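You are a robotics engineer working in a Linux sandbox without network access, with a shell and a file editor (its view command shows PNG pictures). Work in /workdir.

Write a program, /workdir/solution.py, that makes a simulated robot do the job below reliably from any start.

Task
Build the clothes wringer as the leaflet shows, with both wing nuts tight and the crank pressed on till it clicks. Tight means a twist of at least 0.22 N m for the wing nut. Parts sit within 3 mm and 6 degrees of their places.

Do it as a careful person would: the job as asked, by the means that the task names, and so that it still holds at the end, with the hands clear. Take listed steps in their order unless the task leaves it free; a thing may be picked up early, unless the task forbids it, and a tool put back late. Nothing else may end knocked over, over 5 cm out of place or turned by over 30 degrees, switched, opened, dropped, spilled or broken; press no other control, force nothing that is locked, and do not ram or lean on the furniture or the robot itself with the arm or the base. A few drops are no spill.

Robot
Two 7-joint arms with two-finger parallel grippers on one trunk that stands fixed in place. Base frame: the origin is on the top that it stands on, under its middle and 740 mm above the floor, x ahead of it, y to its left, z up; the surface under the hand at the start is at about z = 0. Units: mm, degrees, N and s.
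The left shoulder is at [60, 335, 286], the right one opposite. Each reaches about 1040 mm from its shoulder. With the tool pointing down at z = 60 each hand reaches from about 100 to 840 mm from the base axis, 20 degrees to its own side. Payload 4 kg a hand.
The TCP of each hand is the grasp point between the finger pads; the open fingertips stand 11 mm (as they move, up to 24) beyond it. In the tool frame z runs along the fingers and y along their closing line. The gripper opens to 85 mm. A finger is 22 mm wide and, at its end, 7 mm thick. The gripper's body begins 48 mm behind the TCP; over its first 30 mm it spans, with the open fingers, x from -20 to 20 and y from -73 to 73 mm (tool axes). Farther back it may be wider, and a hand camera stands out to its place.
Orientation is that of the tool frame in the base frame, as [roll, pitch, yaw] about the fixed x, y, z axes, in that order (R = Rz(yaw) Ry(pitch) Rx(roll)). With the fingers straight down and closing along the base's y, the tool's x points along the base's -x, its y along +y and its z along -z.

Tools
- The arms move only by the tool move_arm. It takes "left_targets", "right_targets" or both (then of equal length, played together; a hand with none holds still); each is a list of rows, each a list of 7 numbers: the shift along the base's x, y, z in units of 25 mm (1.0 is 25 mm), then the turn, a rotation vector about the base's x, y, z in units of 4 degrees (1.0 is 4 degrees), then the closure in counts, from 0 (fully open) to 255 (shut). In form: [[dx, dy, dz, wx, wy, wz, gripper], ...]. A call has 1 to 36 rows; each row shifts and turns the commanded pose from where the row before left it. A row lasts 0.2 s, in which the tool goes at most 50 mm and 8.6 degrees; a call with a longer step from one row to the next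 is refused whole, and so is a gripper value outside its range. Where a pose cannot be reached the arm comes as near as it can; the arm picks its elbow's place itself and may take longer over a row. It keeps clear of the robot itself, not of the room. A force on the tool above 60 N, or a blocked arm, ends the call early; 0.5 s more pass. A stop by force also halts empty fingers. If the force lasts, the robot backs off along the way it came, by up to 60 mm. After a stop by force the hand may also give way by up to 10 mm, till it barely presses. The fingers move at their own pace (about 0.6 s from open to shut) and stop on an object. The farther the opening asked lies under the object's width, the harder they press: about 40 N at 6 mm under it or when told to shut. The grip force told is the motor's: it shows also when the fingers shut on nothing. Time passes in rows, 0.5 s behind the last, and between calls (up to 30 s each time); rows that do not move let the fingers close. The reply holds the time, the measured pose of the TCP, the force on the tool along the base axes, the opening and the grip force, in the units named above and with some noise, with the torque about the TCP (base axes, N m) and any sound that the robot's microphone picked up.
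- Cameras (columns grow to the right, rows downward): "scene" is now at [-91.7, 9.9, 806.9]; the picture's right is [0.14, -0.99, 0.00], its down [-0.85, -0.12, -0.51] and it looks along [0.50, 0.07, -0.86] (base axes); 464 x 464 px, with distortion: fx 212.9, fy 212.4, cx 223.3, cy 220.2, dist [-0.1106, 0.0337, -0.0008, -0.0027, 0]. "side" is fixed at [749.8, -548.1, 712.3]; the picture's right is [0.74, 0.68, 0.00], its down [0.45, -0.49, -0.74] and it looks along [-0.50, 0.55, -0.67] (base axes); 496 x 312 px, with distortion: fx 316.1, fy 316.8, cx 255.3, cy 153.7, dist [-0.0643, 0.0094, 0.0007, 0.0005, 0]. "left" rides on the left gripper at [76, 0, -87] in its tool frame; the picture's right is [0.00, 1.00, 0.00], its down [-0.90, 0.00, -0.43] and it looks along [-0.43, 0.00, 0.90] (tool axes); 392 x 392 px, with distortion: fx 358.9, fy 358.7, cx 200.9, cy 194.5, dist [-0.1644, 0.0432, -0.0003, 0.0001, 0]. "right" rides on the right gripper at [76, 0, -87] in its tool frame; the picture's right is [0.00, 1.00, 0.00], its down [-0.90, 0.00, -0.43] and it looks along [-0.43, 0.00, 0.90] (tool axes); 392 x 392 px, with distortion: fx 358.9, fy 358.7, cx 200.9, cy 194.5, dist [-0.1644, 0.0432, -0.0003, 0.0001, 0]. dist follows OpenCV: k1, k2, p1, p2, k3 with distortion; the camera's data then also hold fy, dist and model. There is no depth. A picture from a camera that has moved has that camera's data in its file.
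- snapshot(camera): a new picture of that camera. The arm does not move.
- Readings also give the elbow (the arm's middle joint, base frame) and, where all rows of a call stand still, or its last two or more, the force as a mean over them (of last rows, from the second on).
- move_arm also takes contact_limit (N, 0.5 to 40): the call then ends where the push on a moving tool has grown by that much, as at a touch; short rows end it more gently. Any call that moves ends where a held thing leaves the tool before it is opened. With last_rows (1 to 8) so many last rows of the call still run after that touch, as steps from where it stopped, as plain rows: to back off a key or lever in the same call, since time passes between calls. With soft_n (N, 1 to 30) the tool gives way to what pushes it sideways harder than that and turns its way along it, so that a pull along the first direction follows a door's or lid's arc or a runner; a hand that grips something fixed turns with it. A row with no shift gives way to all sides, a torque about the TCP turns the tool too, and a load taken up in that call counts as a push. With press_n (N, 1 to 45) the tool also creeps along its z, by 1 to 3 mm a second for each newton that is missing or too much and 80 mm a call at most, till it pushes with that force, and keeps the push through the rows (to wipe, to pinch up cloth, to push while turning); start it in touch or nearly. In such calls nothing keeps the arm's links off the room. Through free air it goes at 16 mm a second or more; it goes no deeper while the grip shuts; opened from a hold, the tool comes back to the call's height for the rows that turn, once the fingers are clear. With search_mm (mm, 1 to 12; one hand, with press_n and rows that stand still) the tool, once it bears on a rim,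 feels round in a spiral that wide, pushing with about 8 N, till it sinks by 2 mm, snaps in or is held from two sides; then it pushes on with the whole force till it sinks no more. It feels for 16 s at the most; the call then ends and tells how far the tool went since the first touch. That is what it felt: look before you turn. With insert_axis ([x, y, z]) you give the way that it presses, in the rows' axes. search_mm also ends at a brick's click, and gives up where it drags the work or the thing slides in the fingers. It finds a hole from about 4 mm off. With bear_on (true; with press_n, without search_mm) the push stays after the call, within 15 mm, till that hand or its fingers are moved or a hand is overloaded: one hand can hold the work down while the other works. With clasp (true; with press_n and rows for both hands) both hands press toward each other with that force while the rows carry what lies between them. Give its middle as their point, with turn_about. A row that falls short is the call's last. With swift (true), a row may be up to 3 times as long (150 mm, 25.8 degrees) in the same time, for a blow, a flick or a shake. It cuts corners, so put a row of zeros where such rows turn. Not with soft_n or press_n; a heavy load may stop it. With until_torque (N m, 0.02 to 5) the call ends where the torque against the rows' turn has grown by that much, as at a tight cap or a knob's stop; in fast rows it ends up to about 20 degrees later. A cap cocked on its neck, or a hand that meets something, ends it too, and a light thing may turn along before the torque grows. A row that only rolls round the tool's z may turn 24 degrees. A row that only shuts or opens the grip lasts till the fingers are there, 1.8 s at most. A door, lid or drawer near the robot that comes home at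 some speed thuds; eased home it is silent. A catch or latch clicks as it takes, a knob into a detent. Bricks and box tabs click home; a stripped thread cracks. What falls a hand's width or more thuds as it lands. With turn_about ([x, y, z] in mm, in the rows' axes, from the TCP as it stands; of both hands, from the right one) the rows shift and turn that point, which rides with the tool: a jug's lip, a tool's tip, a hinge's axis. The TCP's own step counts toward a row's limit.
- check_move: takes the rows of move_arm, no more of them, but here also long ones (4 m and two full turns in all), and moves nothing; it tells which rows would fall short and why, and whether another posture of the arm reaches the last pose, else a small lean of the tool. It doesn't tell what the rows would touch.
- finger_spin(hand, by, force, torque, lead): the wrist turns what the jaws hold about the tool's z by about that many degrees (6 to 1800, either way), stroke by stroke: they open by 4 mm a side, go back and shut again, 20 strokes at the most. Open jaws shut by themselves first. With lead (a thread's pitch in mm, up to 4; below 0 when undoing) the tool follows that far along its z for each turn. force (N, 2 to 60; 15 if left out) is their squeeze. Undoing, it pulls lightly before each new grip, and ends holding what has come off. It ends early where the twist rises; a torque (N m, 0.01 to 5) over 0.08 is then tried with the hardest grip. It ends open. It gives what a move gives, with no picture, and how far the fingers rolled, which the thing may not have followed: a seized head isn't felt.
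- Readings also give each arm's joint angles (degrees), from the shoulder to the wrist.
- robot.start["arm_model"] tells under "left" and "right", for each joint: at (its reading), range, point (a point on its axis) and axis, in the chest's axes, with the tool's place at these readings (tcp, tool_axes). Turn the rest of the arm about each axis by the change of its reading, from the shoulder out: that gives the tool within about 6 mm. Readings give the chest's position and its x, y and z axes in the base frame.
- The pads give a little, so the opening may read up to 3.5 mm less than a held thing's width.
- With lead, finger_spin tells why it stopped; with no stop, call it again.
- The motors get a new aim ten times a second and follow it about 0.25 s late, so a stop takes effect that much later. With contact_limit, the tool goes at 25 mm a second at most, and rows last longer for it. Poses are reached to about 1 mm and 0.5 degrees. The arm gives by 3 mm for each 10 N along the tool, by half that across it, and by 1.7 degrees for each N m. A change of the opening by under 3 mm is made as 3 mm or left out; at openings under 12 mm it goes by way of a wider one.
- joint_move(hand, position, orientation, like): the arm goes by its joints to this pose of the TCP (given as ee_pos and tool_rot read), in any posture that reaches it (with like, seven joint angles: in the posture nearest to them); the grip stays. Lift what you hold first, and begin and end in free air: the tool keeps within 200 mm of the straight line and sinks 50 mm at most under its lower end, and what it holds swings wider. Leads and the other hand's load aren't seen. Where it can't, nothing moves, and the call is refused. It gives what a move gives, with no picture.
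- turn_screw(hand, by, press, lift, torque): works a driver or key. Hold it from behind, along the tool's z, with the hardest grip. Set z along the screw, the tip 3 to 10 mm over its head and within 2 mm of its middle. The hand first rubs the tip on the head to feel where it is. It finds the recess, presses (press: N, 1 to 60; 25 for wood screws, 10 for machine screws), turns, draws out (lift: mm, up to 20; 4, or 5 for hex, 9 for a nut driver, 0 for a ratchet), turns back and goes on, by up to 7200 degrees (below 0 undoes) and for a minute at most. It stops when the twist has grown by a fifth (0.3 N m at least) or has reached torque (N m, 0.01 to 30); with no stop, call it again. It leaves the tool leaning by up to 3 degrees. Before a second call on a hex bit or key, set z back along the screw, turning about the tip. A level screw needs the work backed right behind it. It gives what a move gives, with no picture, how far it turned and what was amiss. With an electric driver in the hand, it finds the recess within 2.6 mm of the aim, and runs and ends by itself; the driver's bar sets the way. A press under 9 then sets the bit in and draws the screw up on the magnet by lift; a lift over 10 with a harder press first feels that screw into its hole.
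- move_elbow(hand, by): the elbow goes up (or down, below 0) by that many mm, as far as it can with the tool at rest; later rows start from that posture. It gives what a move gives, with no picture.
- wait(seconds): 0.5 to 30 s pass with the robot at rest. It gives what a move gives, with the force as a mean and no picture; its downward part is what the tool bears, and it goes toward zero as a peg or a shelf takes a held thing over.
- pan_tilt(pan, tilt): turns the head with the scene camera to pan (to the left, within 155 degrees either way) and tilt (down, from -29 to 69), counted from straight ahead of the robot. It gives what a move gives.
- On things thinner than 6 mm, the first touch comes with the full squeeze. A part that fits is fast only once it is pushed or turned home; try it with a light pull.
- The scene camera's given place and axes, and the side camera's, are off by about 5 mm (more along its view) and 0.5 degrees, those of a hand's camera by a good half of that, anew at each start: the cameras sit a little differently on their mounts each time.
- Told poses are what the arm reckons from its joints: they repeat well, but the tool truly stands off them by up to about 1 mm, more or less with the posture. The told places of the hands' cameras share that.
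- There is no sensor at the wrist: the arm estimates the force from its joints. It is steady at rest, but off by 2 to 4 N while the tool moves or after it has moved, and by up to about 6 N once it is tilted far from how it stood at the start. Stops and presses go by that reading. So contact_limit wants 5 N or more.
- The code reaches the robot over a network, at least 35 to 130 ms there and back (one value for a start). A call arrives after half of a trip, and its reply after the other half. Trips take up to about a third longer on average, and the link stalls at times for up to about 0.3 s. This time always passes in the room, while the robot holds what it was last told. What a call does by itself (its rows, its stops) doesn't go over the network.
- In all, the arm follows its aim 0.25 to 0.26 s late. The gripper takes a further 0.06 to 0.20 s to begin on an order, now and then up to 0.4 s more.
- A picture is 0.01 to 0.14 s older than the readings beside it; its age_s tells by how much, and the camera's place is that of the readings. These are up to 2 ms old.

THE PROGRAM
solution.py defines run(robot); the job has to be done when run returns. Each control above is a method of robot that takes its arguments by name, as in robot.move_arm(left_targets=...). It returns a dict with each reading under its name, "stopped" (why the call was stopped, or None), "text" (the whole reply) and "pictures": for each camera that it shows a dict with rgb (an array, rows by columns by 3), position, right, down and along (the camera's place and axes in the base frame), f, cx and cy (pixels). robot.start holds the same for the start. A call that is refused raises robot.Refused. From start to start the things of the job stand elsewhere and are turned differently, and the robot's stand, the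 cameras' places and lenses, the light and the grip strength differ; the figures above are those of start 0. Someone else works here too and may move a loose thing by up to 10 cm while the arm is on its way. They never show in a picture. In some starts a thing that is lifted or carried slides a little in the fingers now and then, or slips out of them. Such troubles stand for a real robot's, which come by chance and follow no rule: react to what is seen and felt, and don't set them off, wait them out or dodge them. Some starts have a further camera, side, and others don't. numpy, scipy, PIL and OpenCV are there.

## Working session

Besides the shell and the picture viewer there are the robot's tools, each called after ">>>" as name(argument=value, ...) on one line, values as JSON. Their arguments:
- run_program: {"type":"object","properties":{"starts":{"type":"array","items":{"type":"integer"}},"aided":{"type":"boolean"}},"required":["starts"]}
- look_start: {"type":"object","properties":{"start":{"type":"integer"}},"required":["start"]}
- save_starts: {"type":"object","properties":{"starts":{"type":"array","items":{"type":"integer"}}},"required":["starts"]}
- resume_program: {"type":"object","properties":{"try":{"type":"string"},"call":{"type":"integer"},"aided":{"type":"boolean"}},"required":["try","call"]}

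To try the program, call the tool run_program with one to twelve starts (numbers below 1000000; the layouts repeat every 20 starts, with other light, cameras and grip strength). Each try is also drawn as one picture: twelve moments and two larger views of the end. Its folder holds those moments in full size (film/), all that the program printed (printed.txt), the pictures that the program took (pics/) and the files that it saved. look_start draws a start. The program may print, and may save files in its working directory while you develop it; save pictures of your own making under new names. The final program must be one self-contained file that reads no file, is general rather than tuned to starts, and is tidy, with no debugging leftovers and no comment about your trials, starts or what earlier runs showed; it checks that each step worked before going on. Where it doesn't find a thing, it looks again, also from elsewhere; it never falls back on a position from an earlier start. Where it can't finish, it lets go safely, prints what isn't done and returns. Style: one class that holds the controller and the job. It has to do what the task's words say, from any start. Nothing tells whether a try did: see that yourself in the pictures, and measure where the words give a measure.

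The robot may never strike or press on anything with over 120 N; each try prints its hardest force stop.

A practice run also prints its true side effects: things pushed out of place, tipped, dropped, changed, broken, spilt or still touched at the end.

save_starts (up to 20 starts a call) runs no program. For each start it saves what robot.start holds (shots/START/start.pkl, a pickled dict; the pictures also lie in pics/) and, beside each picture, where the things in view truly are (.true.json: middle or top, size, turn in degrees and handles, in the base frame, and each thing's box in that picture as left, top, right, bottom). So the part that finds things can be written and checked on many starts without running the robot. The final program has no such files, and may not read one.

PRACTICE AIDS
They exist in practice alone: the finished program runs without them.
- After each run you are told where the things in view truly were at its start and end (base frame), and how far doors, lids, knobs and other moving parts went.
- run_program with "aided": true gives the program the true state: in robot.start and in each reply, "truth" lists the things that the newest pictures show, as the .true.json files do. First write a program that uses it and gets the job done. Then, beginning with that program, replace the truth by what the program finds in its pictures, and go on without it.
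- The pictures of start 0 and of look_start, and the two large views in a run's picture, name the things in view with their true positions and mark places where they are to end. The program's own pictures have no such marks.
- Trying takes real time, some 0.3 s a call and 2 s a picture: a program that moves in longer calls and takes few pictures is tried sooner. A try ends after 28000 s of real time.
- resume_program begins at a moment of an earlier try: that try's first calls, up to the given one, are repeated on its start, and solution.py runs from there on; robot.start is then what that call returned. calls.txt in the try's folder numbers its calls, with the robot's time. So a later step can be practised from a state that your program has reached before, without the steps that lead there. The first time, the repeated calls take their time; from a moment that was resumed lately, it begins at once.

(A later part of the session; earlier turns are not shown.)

```bash
cd /workdir && ls && wc -l src/* && ls runs | tail -20
```

```text
dev
dg.sh
ex.sh
lg.sh
mk.sh
pics
runs
shots
solution.py
src
src_023
src_025
src_027
src_030
src_031
src_old
start0
tab.py
    88 src/0_dev.py
   116 src/1_geo.py
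   326 src/2_parts.py
   345 src/3_vis.py
   732 src/4_ctl.py
    91 src/exp1.py
    19 src/exp2.py
   109 src/exp3.py
    16 src/exp4.py
    34 src/exp5.py
     6 src/exp6.py
    23 src/exp7.py
    18 src/exp8.py
  1923 total
030_start47
030_start51
030_start52
030_start53
030_start55
030_start57
030_start59
030_start62
031_start60
031_start61
031_start63
031_start64
031_start65
031_start67
031_start68
031_start69
031_start70
031_start71
031_start72
031_start73
```

```bash
cd /workdir && cat src/1_geo.py src/0_dev.py src/2_parts.py
```

```text
"""Builds the clothes wringer with two arms and their hand cameras."""
from contextlib import suppress
from functools import cache
from itertools import product, takewhile
from types import SimpleNamespace

import cv2
import numpy as np
from scipy.spatial import ConvexHull
from scipy.spatial.transform import Rotation

X, Y, Z = np.eye(3)


# ---------------------------------------------------------------- poses (4 x 4, mm and degrees)

def shift(x=0.0, y=0.0, z=0.0):
    pose = np.eye(4)
    pose[:3, 3] = x, y, z
    return pose


def turn(axis, angle=1.0):
    pose = np.eye(4)
    pose[:3, :3] = Rotation.from_rotvec(np.multiply(axis, angle), degrees=True).as_matrix()
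    return pose


def nudge(six):
    """Pose from a shift and a rotation vector."""
    return shift(*six[:3]) @ turn(six[3:])


def about(pose, six):
    """The pose shifted and turned about its own origin, along the base's axes."""
    return shift(*(pose[:3, 3] + six[:3])) @ turn(six[3:]) @ shift(*-pose[:3, 3]) @ pose


def six_of(pose):
    return np.r_[pose[:3, 3], Rotation.from_matrix(pose[:3, :3]).as_rotvec(degrees=True)]


def inv(pose):
    return np.linalg.inv(pose)


def apply(pose, points):
    return np.asarray(points, float) @ pose[:3, :3].T + pose[:3, 3]


def norm(v):
    return np.linalg.norm(v, axis=-1)


def heading(v):
    return np.degrees(np.arctan2(v[1], v[0]))


def level(pose):
    """The pose with its z axis upright."""
    return shift(*pose[:3, 3]) @ turn(Z, heading(pose[:3, 0]))


def wrap(angle, period=360.0):
    return (angle + period / 2) % period - period / 2


# ---------------------------------------------------------------- shapes made of convex solids

def box(x, y, z):
    return np.array([(a, b, c) for a in x for b in y for c in z], float)


def lathe(axis, profile, at=(0, 0, 0), sides=24):
    """Round solid about a coordinate axis; the profile lists (place on the axis, radius)."""
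    angle = np.arange(sides) * 2 * np.pi / sides
    rings = [np.c_[np.full(sides, s), r * np.cos(angle), r * np.sin(angle)] for s, r in profile]
    return np.roll(np.vstack(rings), axis, axis=1) + at


def slab(axis, span, outline):
    """A convex outline in the other two coordinates, drawn out along a coordinate axis."""
    return np.array([np.insert(np.array(p, float), axis, s) for s in span for p in outline])


def mirrored(solids, *signs):
    return list(solids) + [s * sign for sign in signs for s in solids]


def depth_in(planes, points):
    """How far the points lie inside the deepest solid (negative outside)."""
    return np.max([-(points @ p[:, :3].T + p[:, 3]).max(-1) for p in planes], axis=0)


def make_shape(solids, spacing=2.5):
    """Bounding planes of the solids and sample points on their edges."""
    planes, samples = [], []
    for corners in solids:
        hull = ConvexHull(corners)
        normal = hull.equations[:, :3]
        planes.append(np.unique(hull.equations.round(5), axis=0))
        for i, neighbours in enumerate(hull.neighbors):
            for k, j in enumerate(neighbours):
                if j > i and normal[i] @ normal[j] < 0.9999:
                    a, b = corners[np.delete(hull.simplices[i], k)]
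                    count = max(1, round(norm(b - a) / spacing))
                    for t in (np.arange(count) + 0.5) / count:
                        samples.append(np.r_[a + t * (b - a), (b - a) / norm(b - a), normal[i], normal[j]])
    point, tangent, face_a, face_b = np.split(np.array(samples), 4, axis=1)
    sharp = (face_a * face_b).sum(1) < 0.85
    angle = (np.arange(12) + 0.5)[:, None, None] * np.pi / 6
    ring = point + 0.2 * (np.cos(angle) * face_a + np.sin(angle) * np.cross(tangent, face_a))
    filled = (depth_in(planes, ring) > 0).sum(0)
    keep = (filled < 12) & ~(sharp & (filled == 6))
    return SimpleNamespace(planes=planes, point=point[keep], tangent=tangent[keep], face_a=face_a[keep],
                           face_b=face_b[keep], sharp=sharp[keep], corners=np.vstack(solids))
import pickle as _pk, time as _t, os as _os
np.set_printoptions(precision=2, suppress=True, linewidth=200)
def log(*a):
    with open('log.txt', 'a') as f: f.write(' '.join(' '.join(map(str,a)).split()).replace('[ ','[')+'\n')
class Spy:
    """numbers the calls, logs them and keeps the truth"""
    def __init__(s, r, n=0):
        s.r = r; s.start = r.start; s.Refused = r.Refused; s.n = n; s.truth = r.start.get('truth'); s.t0=_t.time(); s.quiet=False; s.seen={}; s.fuse=None
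    def __getattr__(s, name):
        def f(**k):
            s.n += 1
            if name == 'move_arm' and s.fuse is not None and _W.load and 'contact_limit' not in k:
                rows = k[_W.hand + '_targets']
                if s.fuse < len(rows):
                    del rows[s.fuse + 4:]
                    for r in rows[s.fuse:]: r[6] = max(r[6] - 50, 0)
                    rows.append([0] * 6 + [rows[-1][6]]); del rows[36:]; s.fuse = None; s.seen = {}; log('INJECTED DROP')
                else: s.fuse -= len(rows)
            try: o = getattr(s.r, name)(**k)
            except s.Refused as e: s.n -= 1; log('REFUSED', name, e); raise
            if name == 'snapshot':
                s.truth = o.get('truth'); s.pic = o['pictures'][k['camera']]
                for t in s.truth or []: s.seen[t['name'], tuple(np.round(np.array(t['centre'])/15))] = t
                log(f'#{s.n} snap', k['camera'])
            elif name == 'check_move': log(f'#{s.n} check', o['text'])
            else:
                h = k.get('hand') or ('left' if 'left_targets' in k else 'right')
                opt = {a: b for a, b in k.items() if 'targets' not in a and a != 'hand' and name != 'joint_move'}
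                extra = [l for l in o['text'].split('\n') if l and not l.startswith(('time','left_','right_','chest','head','left joints','right joints','stopped')) and name!='move_elbow']
                log(f"#{s.n} t{o['time']:.0f}/{_t.time()-s.t0:.0f} {name if name!='move_arm' else len(k[h+'_targets'])} {h[0]}", opt or '', np.array(o[h+'_ee_pos']), np.array(o[h+'_tool_rot']), 'F', np.array(o.get(h+'_mean force', o[h+'_contact_force'])), 'T', np.array(o[h+'_torque']), 'o', o[h+'_opening'], o[h+'_grip_force'], 'j', np.round(o[h+'_joint angles']).astype(int), (o['stopped'] or '')[:110], extra or '')
            return o
        return f
def overlay(view, items, tag, others=(), scale=2):
    im = cv2.resize(view.rgb.clip(0, 255).astype(np.uint8), None, fx=scale, fy=scale, interpolation=cv2.INTER_CUBIC)
    for i, (shape, pose) in enumerate(items):
        for q in seen_edges(view, shape, pose, items[:i] + items[i+1:] + list(others))[1]:
            cv2.circle(im, tuple(int(round(x)) for x in (q + 0.5) * scale - 0.5), 1, (0, 255, 255) if i else (255, 0, 255), -1)
    cv2.imwrite(tag + '.jpg', im[::-1, ::-1, ::-1])
    _pk.dump(dict(rgb=view.rgb.astype(np.uint8), tool=view.tool, camera=view.camera, focal=view.focal, centre=view.centre, dist=view.dist, poses=[p for _, p in items],
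                  opening=_W.reading('opening'), table=_W.table[_W.hand], truth=_W.robot.truth, frame=_W.frames.get(_W.hand), nbuilt=len(_W.built), hand=_W.hand), open(tag + '.pkl', 'wb'))
def overlays(views, name, pose, tag, near):
    tag = f'o{_W.robot.n:03d}_{tag}'; ims = []
    for view in views:
        im = cv2.resize(view.rgb.clip(0, 255).astype(np.uint8), None, fx=1.5, fy=1.5, interpolation=cv2.INTER_CUBIC)
        for q in seen_edges(view, PARTS[name], pose, _W.assembly())[1]: im[tuple(np.round((q[::-1] + 0.5) * 1.5 - 0.5).astype(int))] = (255, 0, 255)
        ims.append(im[::-1, ::-1, ::-1])
    cv2.imwrite(tag + '.jpg', np.hstack(ims))
    _pk.dump(dict(views=[dict(rgb=v.rgb.astype(np.uint8), tool=v.tool, camera=v.camera, focal=v.focal, centre=v.centre, dist=v.dist, opening=_W.reading('opening'), table=_W.table[_W.hand], poses=[]) for v in views],
                  name=name, pose=pose, near=near, truth=_W.robot.truth, frame=_W.frames[_W.hand], nbuilt=len(_W.built), fixtures=[p for _, p in _W.fixtures[len(ROBOT):]]), open(tag + '.mv', 'wb'))
def keep(w, tag):
    d = {k: v for k, v in vars(w).items() if k not in ('robot', 'state', 'todo', 'built', 'loose', 'fixtures', 'latest')}
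    d['done'] = len(w.built); d['leaflet'] = [p for _, p in w.fixtures[len(ROBOT):]]
    d['latest'] = {h: SimpleNamespace(rgb=np.zeros(v.rgb.shape, np.uint8), focal=v.focal, centre=v.centre, dist=v.dist) for h, v in w.latest.items()}
    d['loose'] = [(t.name, t.pose, t.odd) for t in w.loose]
    _pk.dump(d, open(f'state_{w.robot.n}.pkl', 'wb')); log('==== KEEP', tag, w.robot.n)
def restore(w, path):
    d = _pk.load(open(path, 'rb')); n = d.pop('done')
    w.todo = STEPS[n:]; w.built = [(s.part, s.seat) for s in STEPS[:n]]; w.fixtures = ROBOT + [(LEAFLET, p) for p in d.pop('leaflet')]
    w.loose = [make_thing(*t) for t in d.pop('loose')]
    w.clicked = False; vars(w).update(d); w.robot.n = int(path.split('_')[-1][:-4])
def truly(w, name, pose):
    ts = [t for t in (w.robot.truth or []) if t['name'].replace('wringer ', '') in ([name] if name else PARTS) and (name or 'frame' not in t['name'])]
    if not ts: return ''
    t = min(ts, key=lambda t: norm((true_pose(t) - pose)[:3, 3]))
    return f"TRUE {t['centre']} y{t['yaw']} t{t['tilt']} d{pose[:3, :3].T @ (true_pose(t) - pose)[:3, 3]}"
def dev_run(robot):
    global _W
    import traceback
    robot = Spy(robot)
    if RESUME:
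        w = _W = Wringer.__new__(Wringer); w.robot = robot; restore(w, RESUME)
        w.state = robot.r.wait(seconds=0.5); robot.n += 1
    else: w = _W = Wringer(robot)
    try: w.build()
    except Exception: log(traceback.format_exc()); print(traceback.format_exc())
    log('END', w.state['time'])
def true_pose(t):
    n = t['name']; P = shift(*t['centre']) @ turn(Z, t['yaw'])
    if n == 'wringer frame': return P @ shift(z=-101)
    if n == 'drip pan': return P @ shift(z=-11)
    if 'block' in n: return P
    if n == 'crank roller': return P @ turn(Z, 90) @ shift(x=-18)
    if n == 'top roller': return P @ turn(Z, 90)
    if n == 'leaf spring': return P @ shift(z=-9)
    if n == 'top bar': return P @ shift(z=-8)
    if n == 'wing nut': return P @ turn(X, t['tilt']) @ shift(z=-11.5)
    if n == 'wringer crank': return P @ turn(Z, -90) @ turn(X, 90) @ shift(-35, 0, 24)
    return P


# ---------------------------------------------------------------- the wringer's parts and the hand

HALF_TURN = turn(Z, 180)
DOWN = np.diag([-1.0, 1.0, -1.0, 1.0])
SIDE = {"left": 1, "right": -1}
TRAVEL = 290.0
UPRIGHT, STUD_Y, FRAME_TOP, STUD_TOP = 95.0, 18.0, 165.8, 202.0
FLOORS = (3.0, 35.0, 70.0, 110.0, 146.0, 182.0)  # heights at which loose parts are looked for
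LEVELS = np.array([0.0, 4.0, 11.5, 16.8, 182.0])  # table, tray, the frame's foot, drip pan, top bar
OUTLINE_POINTS = 233
ASKEW = 3.0  # the cost of putting a part down in a way that leaves it to be turned over


def frame_solids():
    cheek = slab(0, (88.4, 101.6), [(6.85, 11.5), (37.3, 11.5), (27.9, FRAME_TOP), (9.45, FRAME_TOP), (6.85, 160.8)])
    sill = box((88.4, 101.6), (-6.85, 6.85), (11.5, 44))
    stud = lathe(2, [(FRAME_TOP, 3.8), (STUD_TOP, 3.8)], (UPRIGHT, STUD_Y, 0))
    return [box((-122, 122), (-55, 55), (2, 11.5))] + mirrored([cheek, cheek * [1, -1, 1], sill, stud], [-1, -1, 1])


def pan_solids():
    walls = [box((-69.6, 69.6), (27.5, 28.8), (0, 22)), box((73.3, 74.6), (-23.8, 23.8), (0, 22))]
    return [box((-74, 74), (-28.2, 28.2), (0, 1.8))] + mirrored(walls, [-1, -1, 1])


def block_solids(half):
    flange = box((8.15, 12.6), (-12.8, 12.8), (-half, half))
    return [box((-8.15, 8.15), (-6, 6), (-half, half))] + mirrored([flange], [-1, 1, 1])


ROLLER = [lathe(0, [(-79.7, 18.5), (-78.2, 20), (78.2, 20), (79.7, 18.5)], sides=32)]


def shaft(end):
    return lathe(0, [(-110, 5), (end, 5)])


def spring_solids():
    def leaf(a, b, half):
        return slab(1, (-half, half), [a, b, (b[0], b[1] + 3.5), (a[0], a[1] + 3.5)])
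    arm = [leaf((18, 13.6), (50.5, 8.4), 13), leaf((50.5, 8.4), (84.8, 0.5), 13), leaf((84.8, 0), (106, 0), 5.6)]
    return [leaf((-18, 13.6), (18, 13.6), 13)] + mirrored(arm, [-1, 1, 1])


def bar_solids():
    hole_rims = lathe(2, [(-0.3, 4.65), (16.3, 4.65)], (UPRIGHT, STUD_Y, 0), 16)
    return [box((-110, 110), (-29, 29), (0, 16))] + mirrored([hole_rims], [-1, -1, 1])


def nut_solids():
    wing = slab(1, (-1.8, 1.8), [(7.2, 2.6), (11.5, 2.6), (19.5, 12.2), (19.9, 21.1), (12.9, 22.7), (7.2, 12)])
    bore_rim = lathe(2, [(11, 4.3), (12.3, 4.3)], sides=12)
    return [lathe(2, [(0, 9), (12, 9)]), bore_rim] + mirrored([wing], [-1, 1, 1])


def crank_solids():
    handle = lathe(0, [(24.5, 6.8), (32.4, 10.1), (63, 12.3), (69.5, 7.75)], (0, 0, -47.3))
    return [lathe(0, [(0, 11.7), (24.5, 11.7)]), box((16.4, 24.5), (-6.5, 6.5), (-53.7, -9)), handle]


def tip_reach(opening):
    """How far the fingertips stand beyond the TCP."""
    return np.sqrt(57.15 ** 2 - (opening / 2 - 5.2) ** 2) - 32.4


def pad_solids(opening):
    tip = tip_reach(opening)
    outline = [(-10.9, tip - 37.3), (10.9, tip - 37.3), (10.9, tip - 3.3), (8.1, tip), (-8.1, tip), (-10.9, tip - 3.3)]
    return mirrored([slab(1, (opening / 2, opening / 2 + 6.6), outline)], [1, -1, 1])


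def finger_solids(opening):
    tip, inner = tip_reach(opening), opening / 2
    links = np.vstack([box((-13.5, 13.5), (inner, inner + 14), [tip - 37]),
                       box((-20, 20), (inner, max(inner + 31, 62)), [-48])])
    return mirrored([box((-11, 11), (inner, inner + 7.5), (tip - 37, tip)), links], [1, -1, 1])


@cache
def hand_shape(opening):
    return make_shape(finger_solids(opening) + [
        box((-20, 20), (-73, 73), (-78, -48)), lathe(2, [(-90, 38), (-170, 46), (-350, 50)], sides=12),
        box((-53, -30), (-25, 25), (-118, -78)), box((66, 102), (-25, 25), (-115, -80)),
        box((0, 84), (-45, 45), (-160, -110))], 6)


@cache
def finger_shape(opening):
    """The fingers with a margin, as they hide things from the hand's camera."""
    return make_shape([solid + np.sign(solid - solid.mean(0)) * [1, 0.5, 1] for solid in finger_solids(opening)], 50)


def gap(a, pose_a, b, pose_b):
    """About how far apart two shapes are, up to 30; negative where they overlap."""
    between = inv(pose_a) @ pose_b
    nearest = 30.0
    for shape, points in ((a, apply(between, b.point)), (b, apply(inv(between), a.point))):
        points = points[np.all((points > shape.corners.min(0) - 30) & (points < shape.corners.max(0) + 30), axis=1)]
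        if len(points):
            nearest = min(nearest, -depth_in(shape.planes, points).max())
    return nearest


def grounded(shape, pose):
    """The pose raised or lowered till the shape touches the level z = 0."""
    return shift(z=-apply(pose, shape.corners)[:, 2].min()) @ pose


def make_rest(shape, body, up):
    """A way to lie on a level top, with points on and around the body for matching its outline."""
    pose = grounded(shape, turn(Rotation.align_vectors([Z], [up])[0].as_rotvec(degrees=True)))
    corners = apply(pose, np.vstack(body))
    low, high = corners.min(0), corners.max(0)
    margin = 4 + 0.04 * norm(high - low)
    lattice = np.arange(OUTLINE_POINTS)[:, None] * [1, 144, 0] / OUTLINE_POINTS % 1
    spots = (low - margin + lattice * (high - low + 2 * margin)) * [1, 1, 0]
    columns = spots[:, None] + np.arange(high[2], 0, -1.0)[:, None] * Z
    filled = depth_in(shape.planes[:len(body)], apply(inv(pose), columns)) > -0.3
    points, on = columns[np.arange(OUTLINE_POINTS), filled.argmax(1)], filled.any(1)
    points[~on, 2] = np.median(points[on, 2])
    return SimpleNamespace(pose=pose, points=points, on=on, radius=norm((high - low)[:2]) / 2,
                           middle=points[on].mean(0))


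def make_part(body, colours, ups=(Z,), trim=(), spacing=2.5):
    """A shape with the tints of its body (see tint), points inside the body, and the directions that can point up
    when it lies loose, the usual one first."""
    part = make_shape([*body, *trim], spacing)
    part.colours = np.array(colours)
    part.rests = [make_rest(part, body, up) for up in ups]
    part.radius = part.rests[0].radius
    points = np.random.default_rng(0).uniform(np.vstack(body).min(0), np.vstack(body).max(0), (4000, 3))
    part.core = points[depth_in(part.planes[:len(body)], points) > 0.4][:200]
    return part


WOOD = np.array([(0.0, 0.0, 0.1), (0.05, -0.08, -0.4)])
PAPER = [(-0.14, 0.2, 0.25), (-0.14, 0.2, -0.2)]
GLARE = (-0.23, 0.29, 0.8)
GREEN = [(-0.42, 0.12, -0.25), (-0.27, 0.08, -0.5)]
BRASS = [(0.08, -0.47, -0.1), (0.0, -0.35, 0.45), (-0.17, -0.12, 0.75), (-0.21, 0.22, 0.8)]
PARTS = {
    "frame": make_part(frame_solids(), GREEN),
    "drip pan": make_part(pan_solids(), [(-0.18, 0.25, 0.0), (-0.18, 0.27, 0.55), GLARE], (Z, -Z, Y)),
    "bearing block": make_part(block_solids(11), BRASS, (Z, X, Y), spacing=1.5),
    "crank roller": make_part(ROLLER, [(-0.14, 0.13, 0.5), GLARE], trim=[shaft(146), lathe(0, [(122.3, 9), (126.3, 9)])]),
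    "top roller": make_part(ROLLER, [(0.42, 0.07, -0.3), (0.25, 0.1, 0.0)], trim=[shaft(110)]),
    "pressure block": make_part(block_solids(14), [(0.11, 0.07, -0.6), (0.05, 0.15, -0.25)], (Z, X, Y), spacing=1.5),
    "leaf spring": make_part(spring_solids(), [(-0.25, 0.38, -0.45), (-0.22, 0.33, 0.1)], (Z, -Z, Y)),
    "top bar": make_part(bar_solids(), [(0.16, -0.13, -0.05), (0.1, 0.03, 0.25), (-0.05, 0.16, 0.4), GLARE], (Z, -Z, Y)),
    "wing nut": make_part(nut_solids(), BRASS, (Z, (0.32, 0.95, 0), (-0.32, 0.95, 0), (0, 0.85, -0.53)), spacing=1.5),
    "crank": make_part(crank_solids()[:2], GREEN, [(0.09, side, 0.055) for side in (1, -1)], crank_solids()[2:], 1.5),
}
FRAME, NUT, CRANK = PARTS["frame"], PARTS["wing nut"], PARTS["crank"]
STUD = make_shape([lathe(2, [(0, 3.8), (20, 3.8)])], 1.0)
SPIGOT = make_shape([lathe(0, [(122.3, 9), (126.3, 9)]), lathe(0, [(126.3, 5), (146, 5)])], 1.0)
LEAFLET = make_shape([slab(1, (-215, 215), [(-5, 0), (192, 0), (134, 268)])], 10)
ROBOT = [(make_shape([box((-30, 45), (-30, 30), (0, 800))], 10), shift()),
         *[(make_shape([lathe(2, [(0, 48), (300, 48)], sides=12)], 10), shift(60, y)) for y in (335, -335)],
         (make_shape([box((-300, 900), (-900, 900), (-100, 0))], 200), shift())]


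# ---------------------------------------------------------------- the steps of the leaflet

def make_holds(width, yaws, depth, offsets=(0,), leans=(10, 20, 0, -10, -20), squeeze=8, lying=shift(), cost=0.0):
    """Tool poses in a part's own frame, with the fingertips at a depth and at an offset toward the camera.
    A positive lean makes the camera look more steeply down. The first offset and lean are the best."""
    return [SimpleNamespace(
        tool=lying @ turn(Z, yaw) @ shift(-offset, 0, depth) @ DOWN @ turn(Y, lean) @ shift(z=-tip_reach(width)),
        width=width, squeeze=squeeze, cost=cost + abs(offset - offsets[0]) / 150 + abs(lean - leans[0]) / 100)
        for yaw, offset, lean in product(yaws, offsets, leans)]


def make_pinches(width, at, across=Y, offsets=(0,), squeeze=8, cost=0.0):
    """Holds from all round, with the fingertips at a point and closing along a direction."""
    lying = shift(*at) @ turn(Rotation.align_vectors([across], [Y])[0].as_rotvec(degrees=True))
    return [hold for lean in range(-180, 180, 15)
            for hold in make_holds(width, ENDS, 0, offsets, [lean], squeeze, lying, cost)]


def block_pinches(half):
    return [hold for width, across in ((26, X), (26, Y), (2 * half, Z)) for hold in make_pinches(width, (0, 0, 0), across)]


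def make_lies(name, rolls=(), pitches=(), upright=1):
    """Poses in which a part can be let go on a level top, each with a cost: upright, tilted so little that it
    settles upright, or, as the last choice, in another way that it can rest."""
    part = PARTS[name]
    tilts = [turn(axis, sign * angle) for axis, angles in ((X, rolls), (Y, pitches)) for angle in angles for sign in (1, -1)]
    return ([(0.0 if i < upright else ASKEW, rest.pose) for i, rest in enumerate(part.rests)]
            + [(1.3 - tilt[2, 2], grounded(part, tilt)) for tilt in tilts])


def make_step(name, seat, holds, catch, turns=(shift(), HALF_TURN), lifts=(0,), axis=Z, guide=None,
              ways=(shift(),), play=(1.5, 1.5, 1.5, 1, 1, 1), proof=(0.5, 0.3)):
    """A part and its seat in the frame. It goes in along the axis with one of the turns, and the fit gets close at
    the distance catch. lifts are heights from which it may slide home by itself; guide is a (shape, place in the
    frame) to aim by. Once in, it is looked for at each of the ways from its seat, give or take the play;
    proof is the least share of its edges and of its colour that has to show."""
    return SimpleNamespace(name=name, part=PARTS[name], seat=seat, holds=holds, catch=catch, turns=turns,
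                           lifts=lifts, axis=axis, guide=guide, ways=ways, play=play, proof=proof)


ENDS, SIDES = (0, 180), (90, 270)
AXLE = shift(z=72.4)
LENGTHWISE = (5, 1.5, 1.5, 1, 1, 1)
NUT_SEAT, NUT_THREAD, NUT_FORK = 182.0, 8.0, 22.0
ROLLER_HOLDS = make_holds(40, ENDS, -9, (20, 12, 4, -4, -12, -20, -28))
NUT_HOLDS = make_holds(40, SIDES, 5, leans=(0, 10, -10, 20, -20))
HUB_HOLD = make_holds(24, [180], -3, [-5], [-34])[0]
CRANK_HOLDS = [hold for side in (90, -90)
               for hold in make_holds(24, [180], -3, [-5], (-34, -30, -38), lying=turn(X, side))]
ROLLED_HOLDS = [hold for roll, depth in product(range(-45, 46, 15), (-9, -3))
                for hold in make_holds(40, ENDS, depth, (0, 20, -20, 40, -40), (0, 20, -20), lying=turn(X, roll))]
FACE_HOLDS = [hold for depth, aside, lean in ((3.5, 0, 0), (5.3, 5.5, 18), (5.3, -5.5, -18)) for up in (90, -90)
              for hold in make_holds(12, ENDS, depth, [aside], [lean], lying=shift(z=6) @ turn(X, up))]
HANDLING = {  # for a part that lies awkwardly: the holds to take it by, and the ways to put it down
    "drip pan": (make_pinches(58, (0, 0, 11), Y, (0, 30, -30, 58, -58), 3)
                 + [hold for y in (16, -16) for hold in make_pinches(22, (0, y, 11), Z, (0, 40, -40), 3)],
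                 make_lies("drip pan", (25, 45, 60), (25, 45, 60))),
    "bearing block": (block_pinches(11), make_lies("bearing block", [20], [20]) + [(0.0, shift(z=11) @ turn(X, 180))]),
    "crank roller": (ROLLED_HOLDS, make_lies("crank roller", (15, 30, 45))),
    "top roller": (ROLLED_HOLDS, make_lies("top roller", (15, 30, 45))),
    "pressure block": (block_pinches(14), make_lies("pressure block", [20], [20]) + [(0.0, shift(z=14) @ turn(X, 180))]),
    "leaf spring": ([hold for z in (5, 12.5) for hold in make_pinches(26, (0, 0, z), Y, (0, 30, -30, 60, -60))]
                    + make_pinches(4, (0, 0, 15.3), Z), make_lies("leaf spring", (20, 40), (25, 45, 60))),
    "top bar": (make_pinches(58, (0, 0, 8), Y, (0, 40, -40, 90, -90))
                + [hold for y in (12, -12) for hold in make_pinches(16, (0, y, 8), Z, (0, 40, -40))],
                make_lies("top bar", (25, 45, 60), (25, 45, 60))),
    "wing nut": (FACE_HOLDS + make_pinches(18, (0, 0, 5), cost=1) + make_pinches(40, (0, 0, 12), X, cost=2),
                 make_lies("wing nut", [37])),
    "crank": ([hold for roll in range(-60, 61, 30) for hold in make_pinches(24, (12, 0, 0), turn(X, roll)[:3, 2])]
              + make_pinches(22, (45, 0, -47.3), Z), make_lies("crank", upright=2)),
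}
STEPS = [
    make_step("drip pan", shift(z=15), make_holds(58, ENDS, 10, range(12, -33, -4), squeeze=3), 5, play=LENGTHWISE),
    *[make_step("bearing block", shift(x, 0, 56), make_holds(26, SIDES, 2, (0, 4, -4)), 121, lifts=range(24, 90, 4))
      for x in (UPRIGHT, -UPRIGHT)],
    make_step("crank roller", AXLE, ROLLER_HOLDS, 17, [shift()], play=LENGTHWISE),
    make_step("top roller", shift(z=112.3), ROLLER_HOLDS, 59, play=LENGTHWISE),
    *[make_step("pressure block", shift(x, 0, 131.5), make_holds(26, SIDES, 5, (0, 4, -4)), 49)
      for x in (UPRIGHT, -UPRIGHT)],
    make_step("leaf spring", shift(z=145.5), make_holds(26, ENDS, 5, (10, 0, -10)), 21, play=LENGTHWISE),
    make_step("top bar", shift(z=166), make_holds(58, ENDS, 5, (15, 5), (20, 10, 0, -10)), 36),
    *[make_step("wing nut", shift(*stud, NUT_SEAT + NUT_THREAD), NUT_HOLDS, 12, [turn(Z, a) for a in range(0, 360, 20)],
                guide=(STUD, shift(*stud, NUT_SEAT)), play=(0.5, 0.5, 2, 0.3, 0.3, 8),
                ways=[shift(z=z) @ turn(Z, a) for z in (-1, -6) for a in range(0, 180, 20)])
      for stud in ((UPRIGHT, STUD_Y), (-UPRIGHT, -STUD_Y))],
    make_step("crank", AXLE @ shift(126.3), CRANK_HOLDS, 20,
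              [turn(X, side + roll) for roll in (0, 15, -15, 30, -30) for side in (90, -90)], axis=X,
              guide=(SPIGOT, AXLE), play=(1.5, 1.5, 0.3, 6, 6, 0.5), proof=(0.56, 0.05),
              ways=[turn(X, a) for a in range(-128, 129, 8)]),
]
POKES = [(0, 0), (1, 0), (-1, 0), (0, 1), (0, -1), (2, 0), (-2, 0), (1.2, 1.2), (-1.2, -1.2), (1.2, -1.2),
         (-1.2, 1.2), (0, 2), (0, -2), (3, 0), (-3, 0)]


@cache
def firm_holds(name):
    """Those of a part's HANDLING holds in which both pads bear on it and the rest of the hand is clear of it."""
    def firm(hold):
        x, y, z = apply(inv(hold.tool), PARTS[name].point).T
        between = y[(abs(x) < 10) & (abs(z - tip_reach(hold.width) + 18) < 15)]
        return (len(between) and min(between.max(), -between.min()) > hold.width / 2 - 2.5
                and gap(hand_shape(hold.width + 11), hold.tool, PARTS[name], shift()) > 2.5)

    return list(filter(firm, HANDLING[name][0]))


# ---------------------------------------------------------------- the arms' reach

def lean_of(pose):
    """Rotation vector that leans a tool from pointing straight down to this pose."""
    axis = np.cross(-Z, pose[:3, 2])
    return axis / max(norm(axis), 1e-9) * np.degrees(np.arctan2(norm(axis), -pose[2, 2]))


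def yaw_of(pose):
    return heading((turn(-lean_of(pose)) @ pose @ DOWN)[:3, 0])


def tool_at(point, yaw, lean=(0, 0, 0)):
    return shift(*point) @ turn(lean) @ turn(Z, yaw) @ DOWN


def overhead(point, yaw):
    """The tool pose at which the hand's camera is at the point and looks straight down."""
    return tool_at(point, yaw) @ turn(Y, 25) @ shift(-76, 0, 87)


def wrist_from_shoulder(hand, pose):
    return apply(pose, [0, 0, -310]) - [60, 332 * SIDE[hand], 286]


def easy_yaw(hand, pose):
    """The yaw at which the last joint is near the middle of its range."""
    return heading(wrist_from_shoulder(hand, pose)) + 175 * SIDE[hand]


def strain(hand, pose):
    """How awkward a pose is for the arm: about 1 where a joint reaches its end."""
    wrist = wrist_from_shoulder(hand, pose)
    span = norm(wrist)
    if not 250 < span < 705:
        return 10.0
    out = np.r_[wrist[:2], 0] / norm(wrist[:2])
    pitch = np.arcsin(wrist[2] / span) - np.arccos((span ** 2 + 314 ** 2 - 421 ** 2) / (2 * span * 314))
    bend = np.degrees(np.arccos((np.cos(pitch) * out + np.sin(pitch) * Z) @ pose[:3, 2]))
    roll = abs(wrap(yaw_of(pose) - easy_yaw(hand, pose)))
    return (roll / 200) ** 6 + (bend / 115) ** 16 + (235 / span) ** 10 + (span / 720) ** 12


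def effort(hand, pose):
    """How awkward it is to come down to a pose, and to work at its lean."""
    if pose[2, 2] > -0.3:
        return 10.0
    raised = shift(z=max(TRAVEL - pose[2, 3], 0)) @ pose
    return strain(hand, pose) + 0.15 * min(strain(hand, raised), 3) + 0.6 * (1 + pose[2, 2])


def backed(tool, distance):
    """The tool moved up, as far as that slides its pads along what is between them."""
    way = Z - tool[2, 1] * tool[:3, 1]
    return shift(*distance * way / norm(way)) @ tool
```

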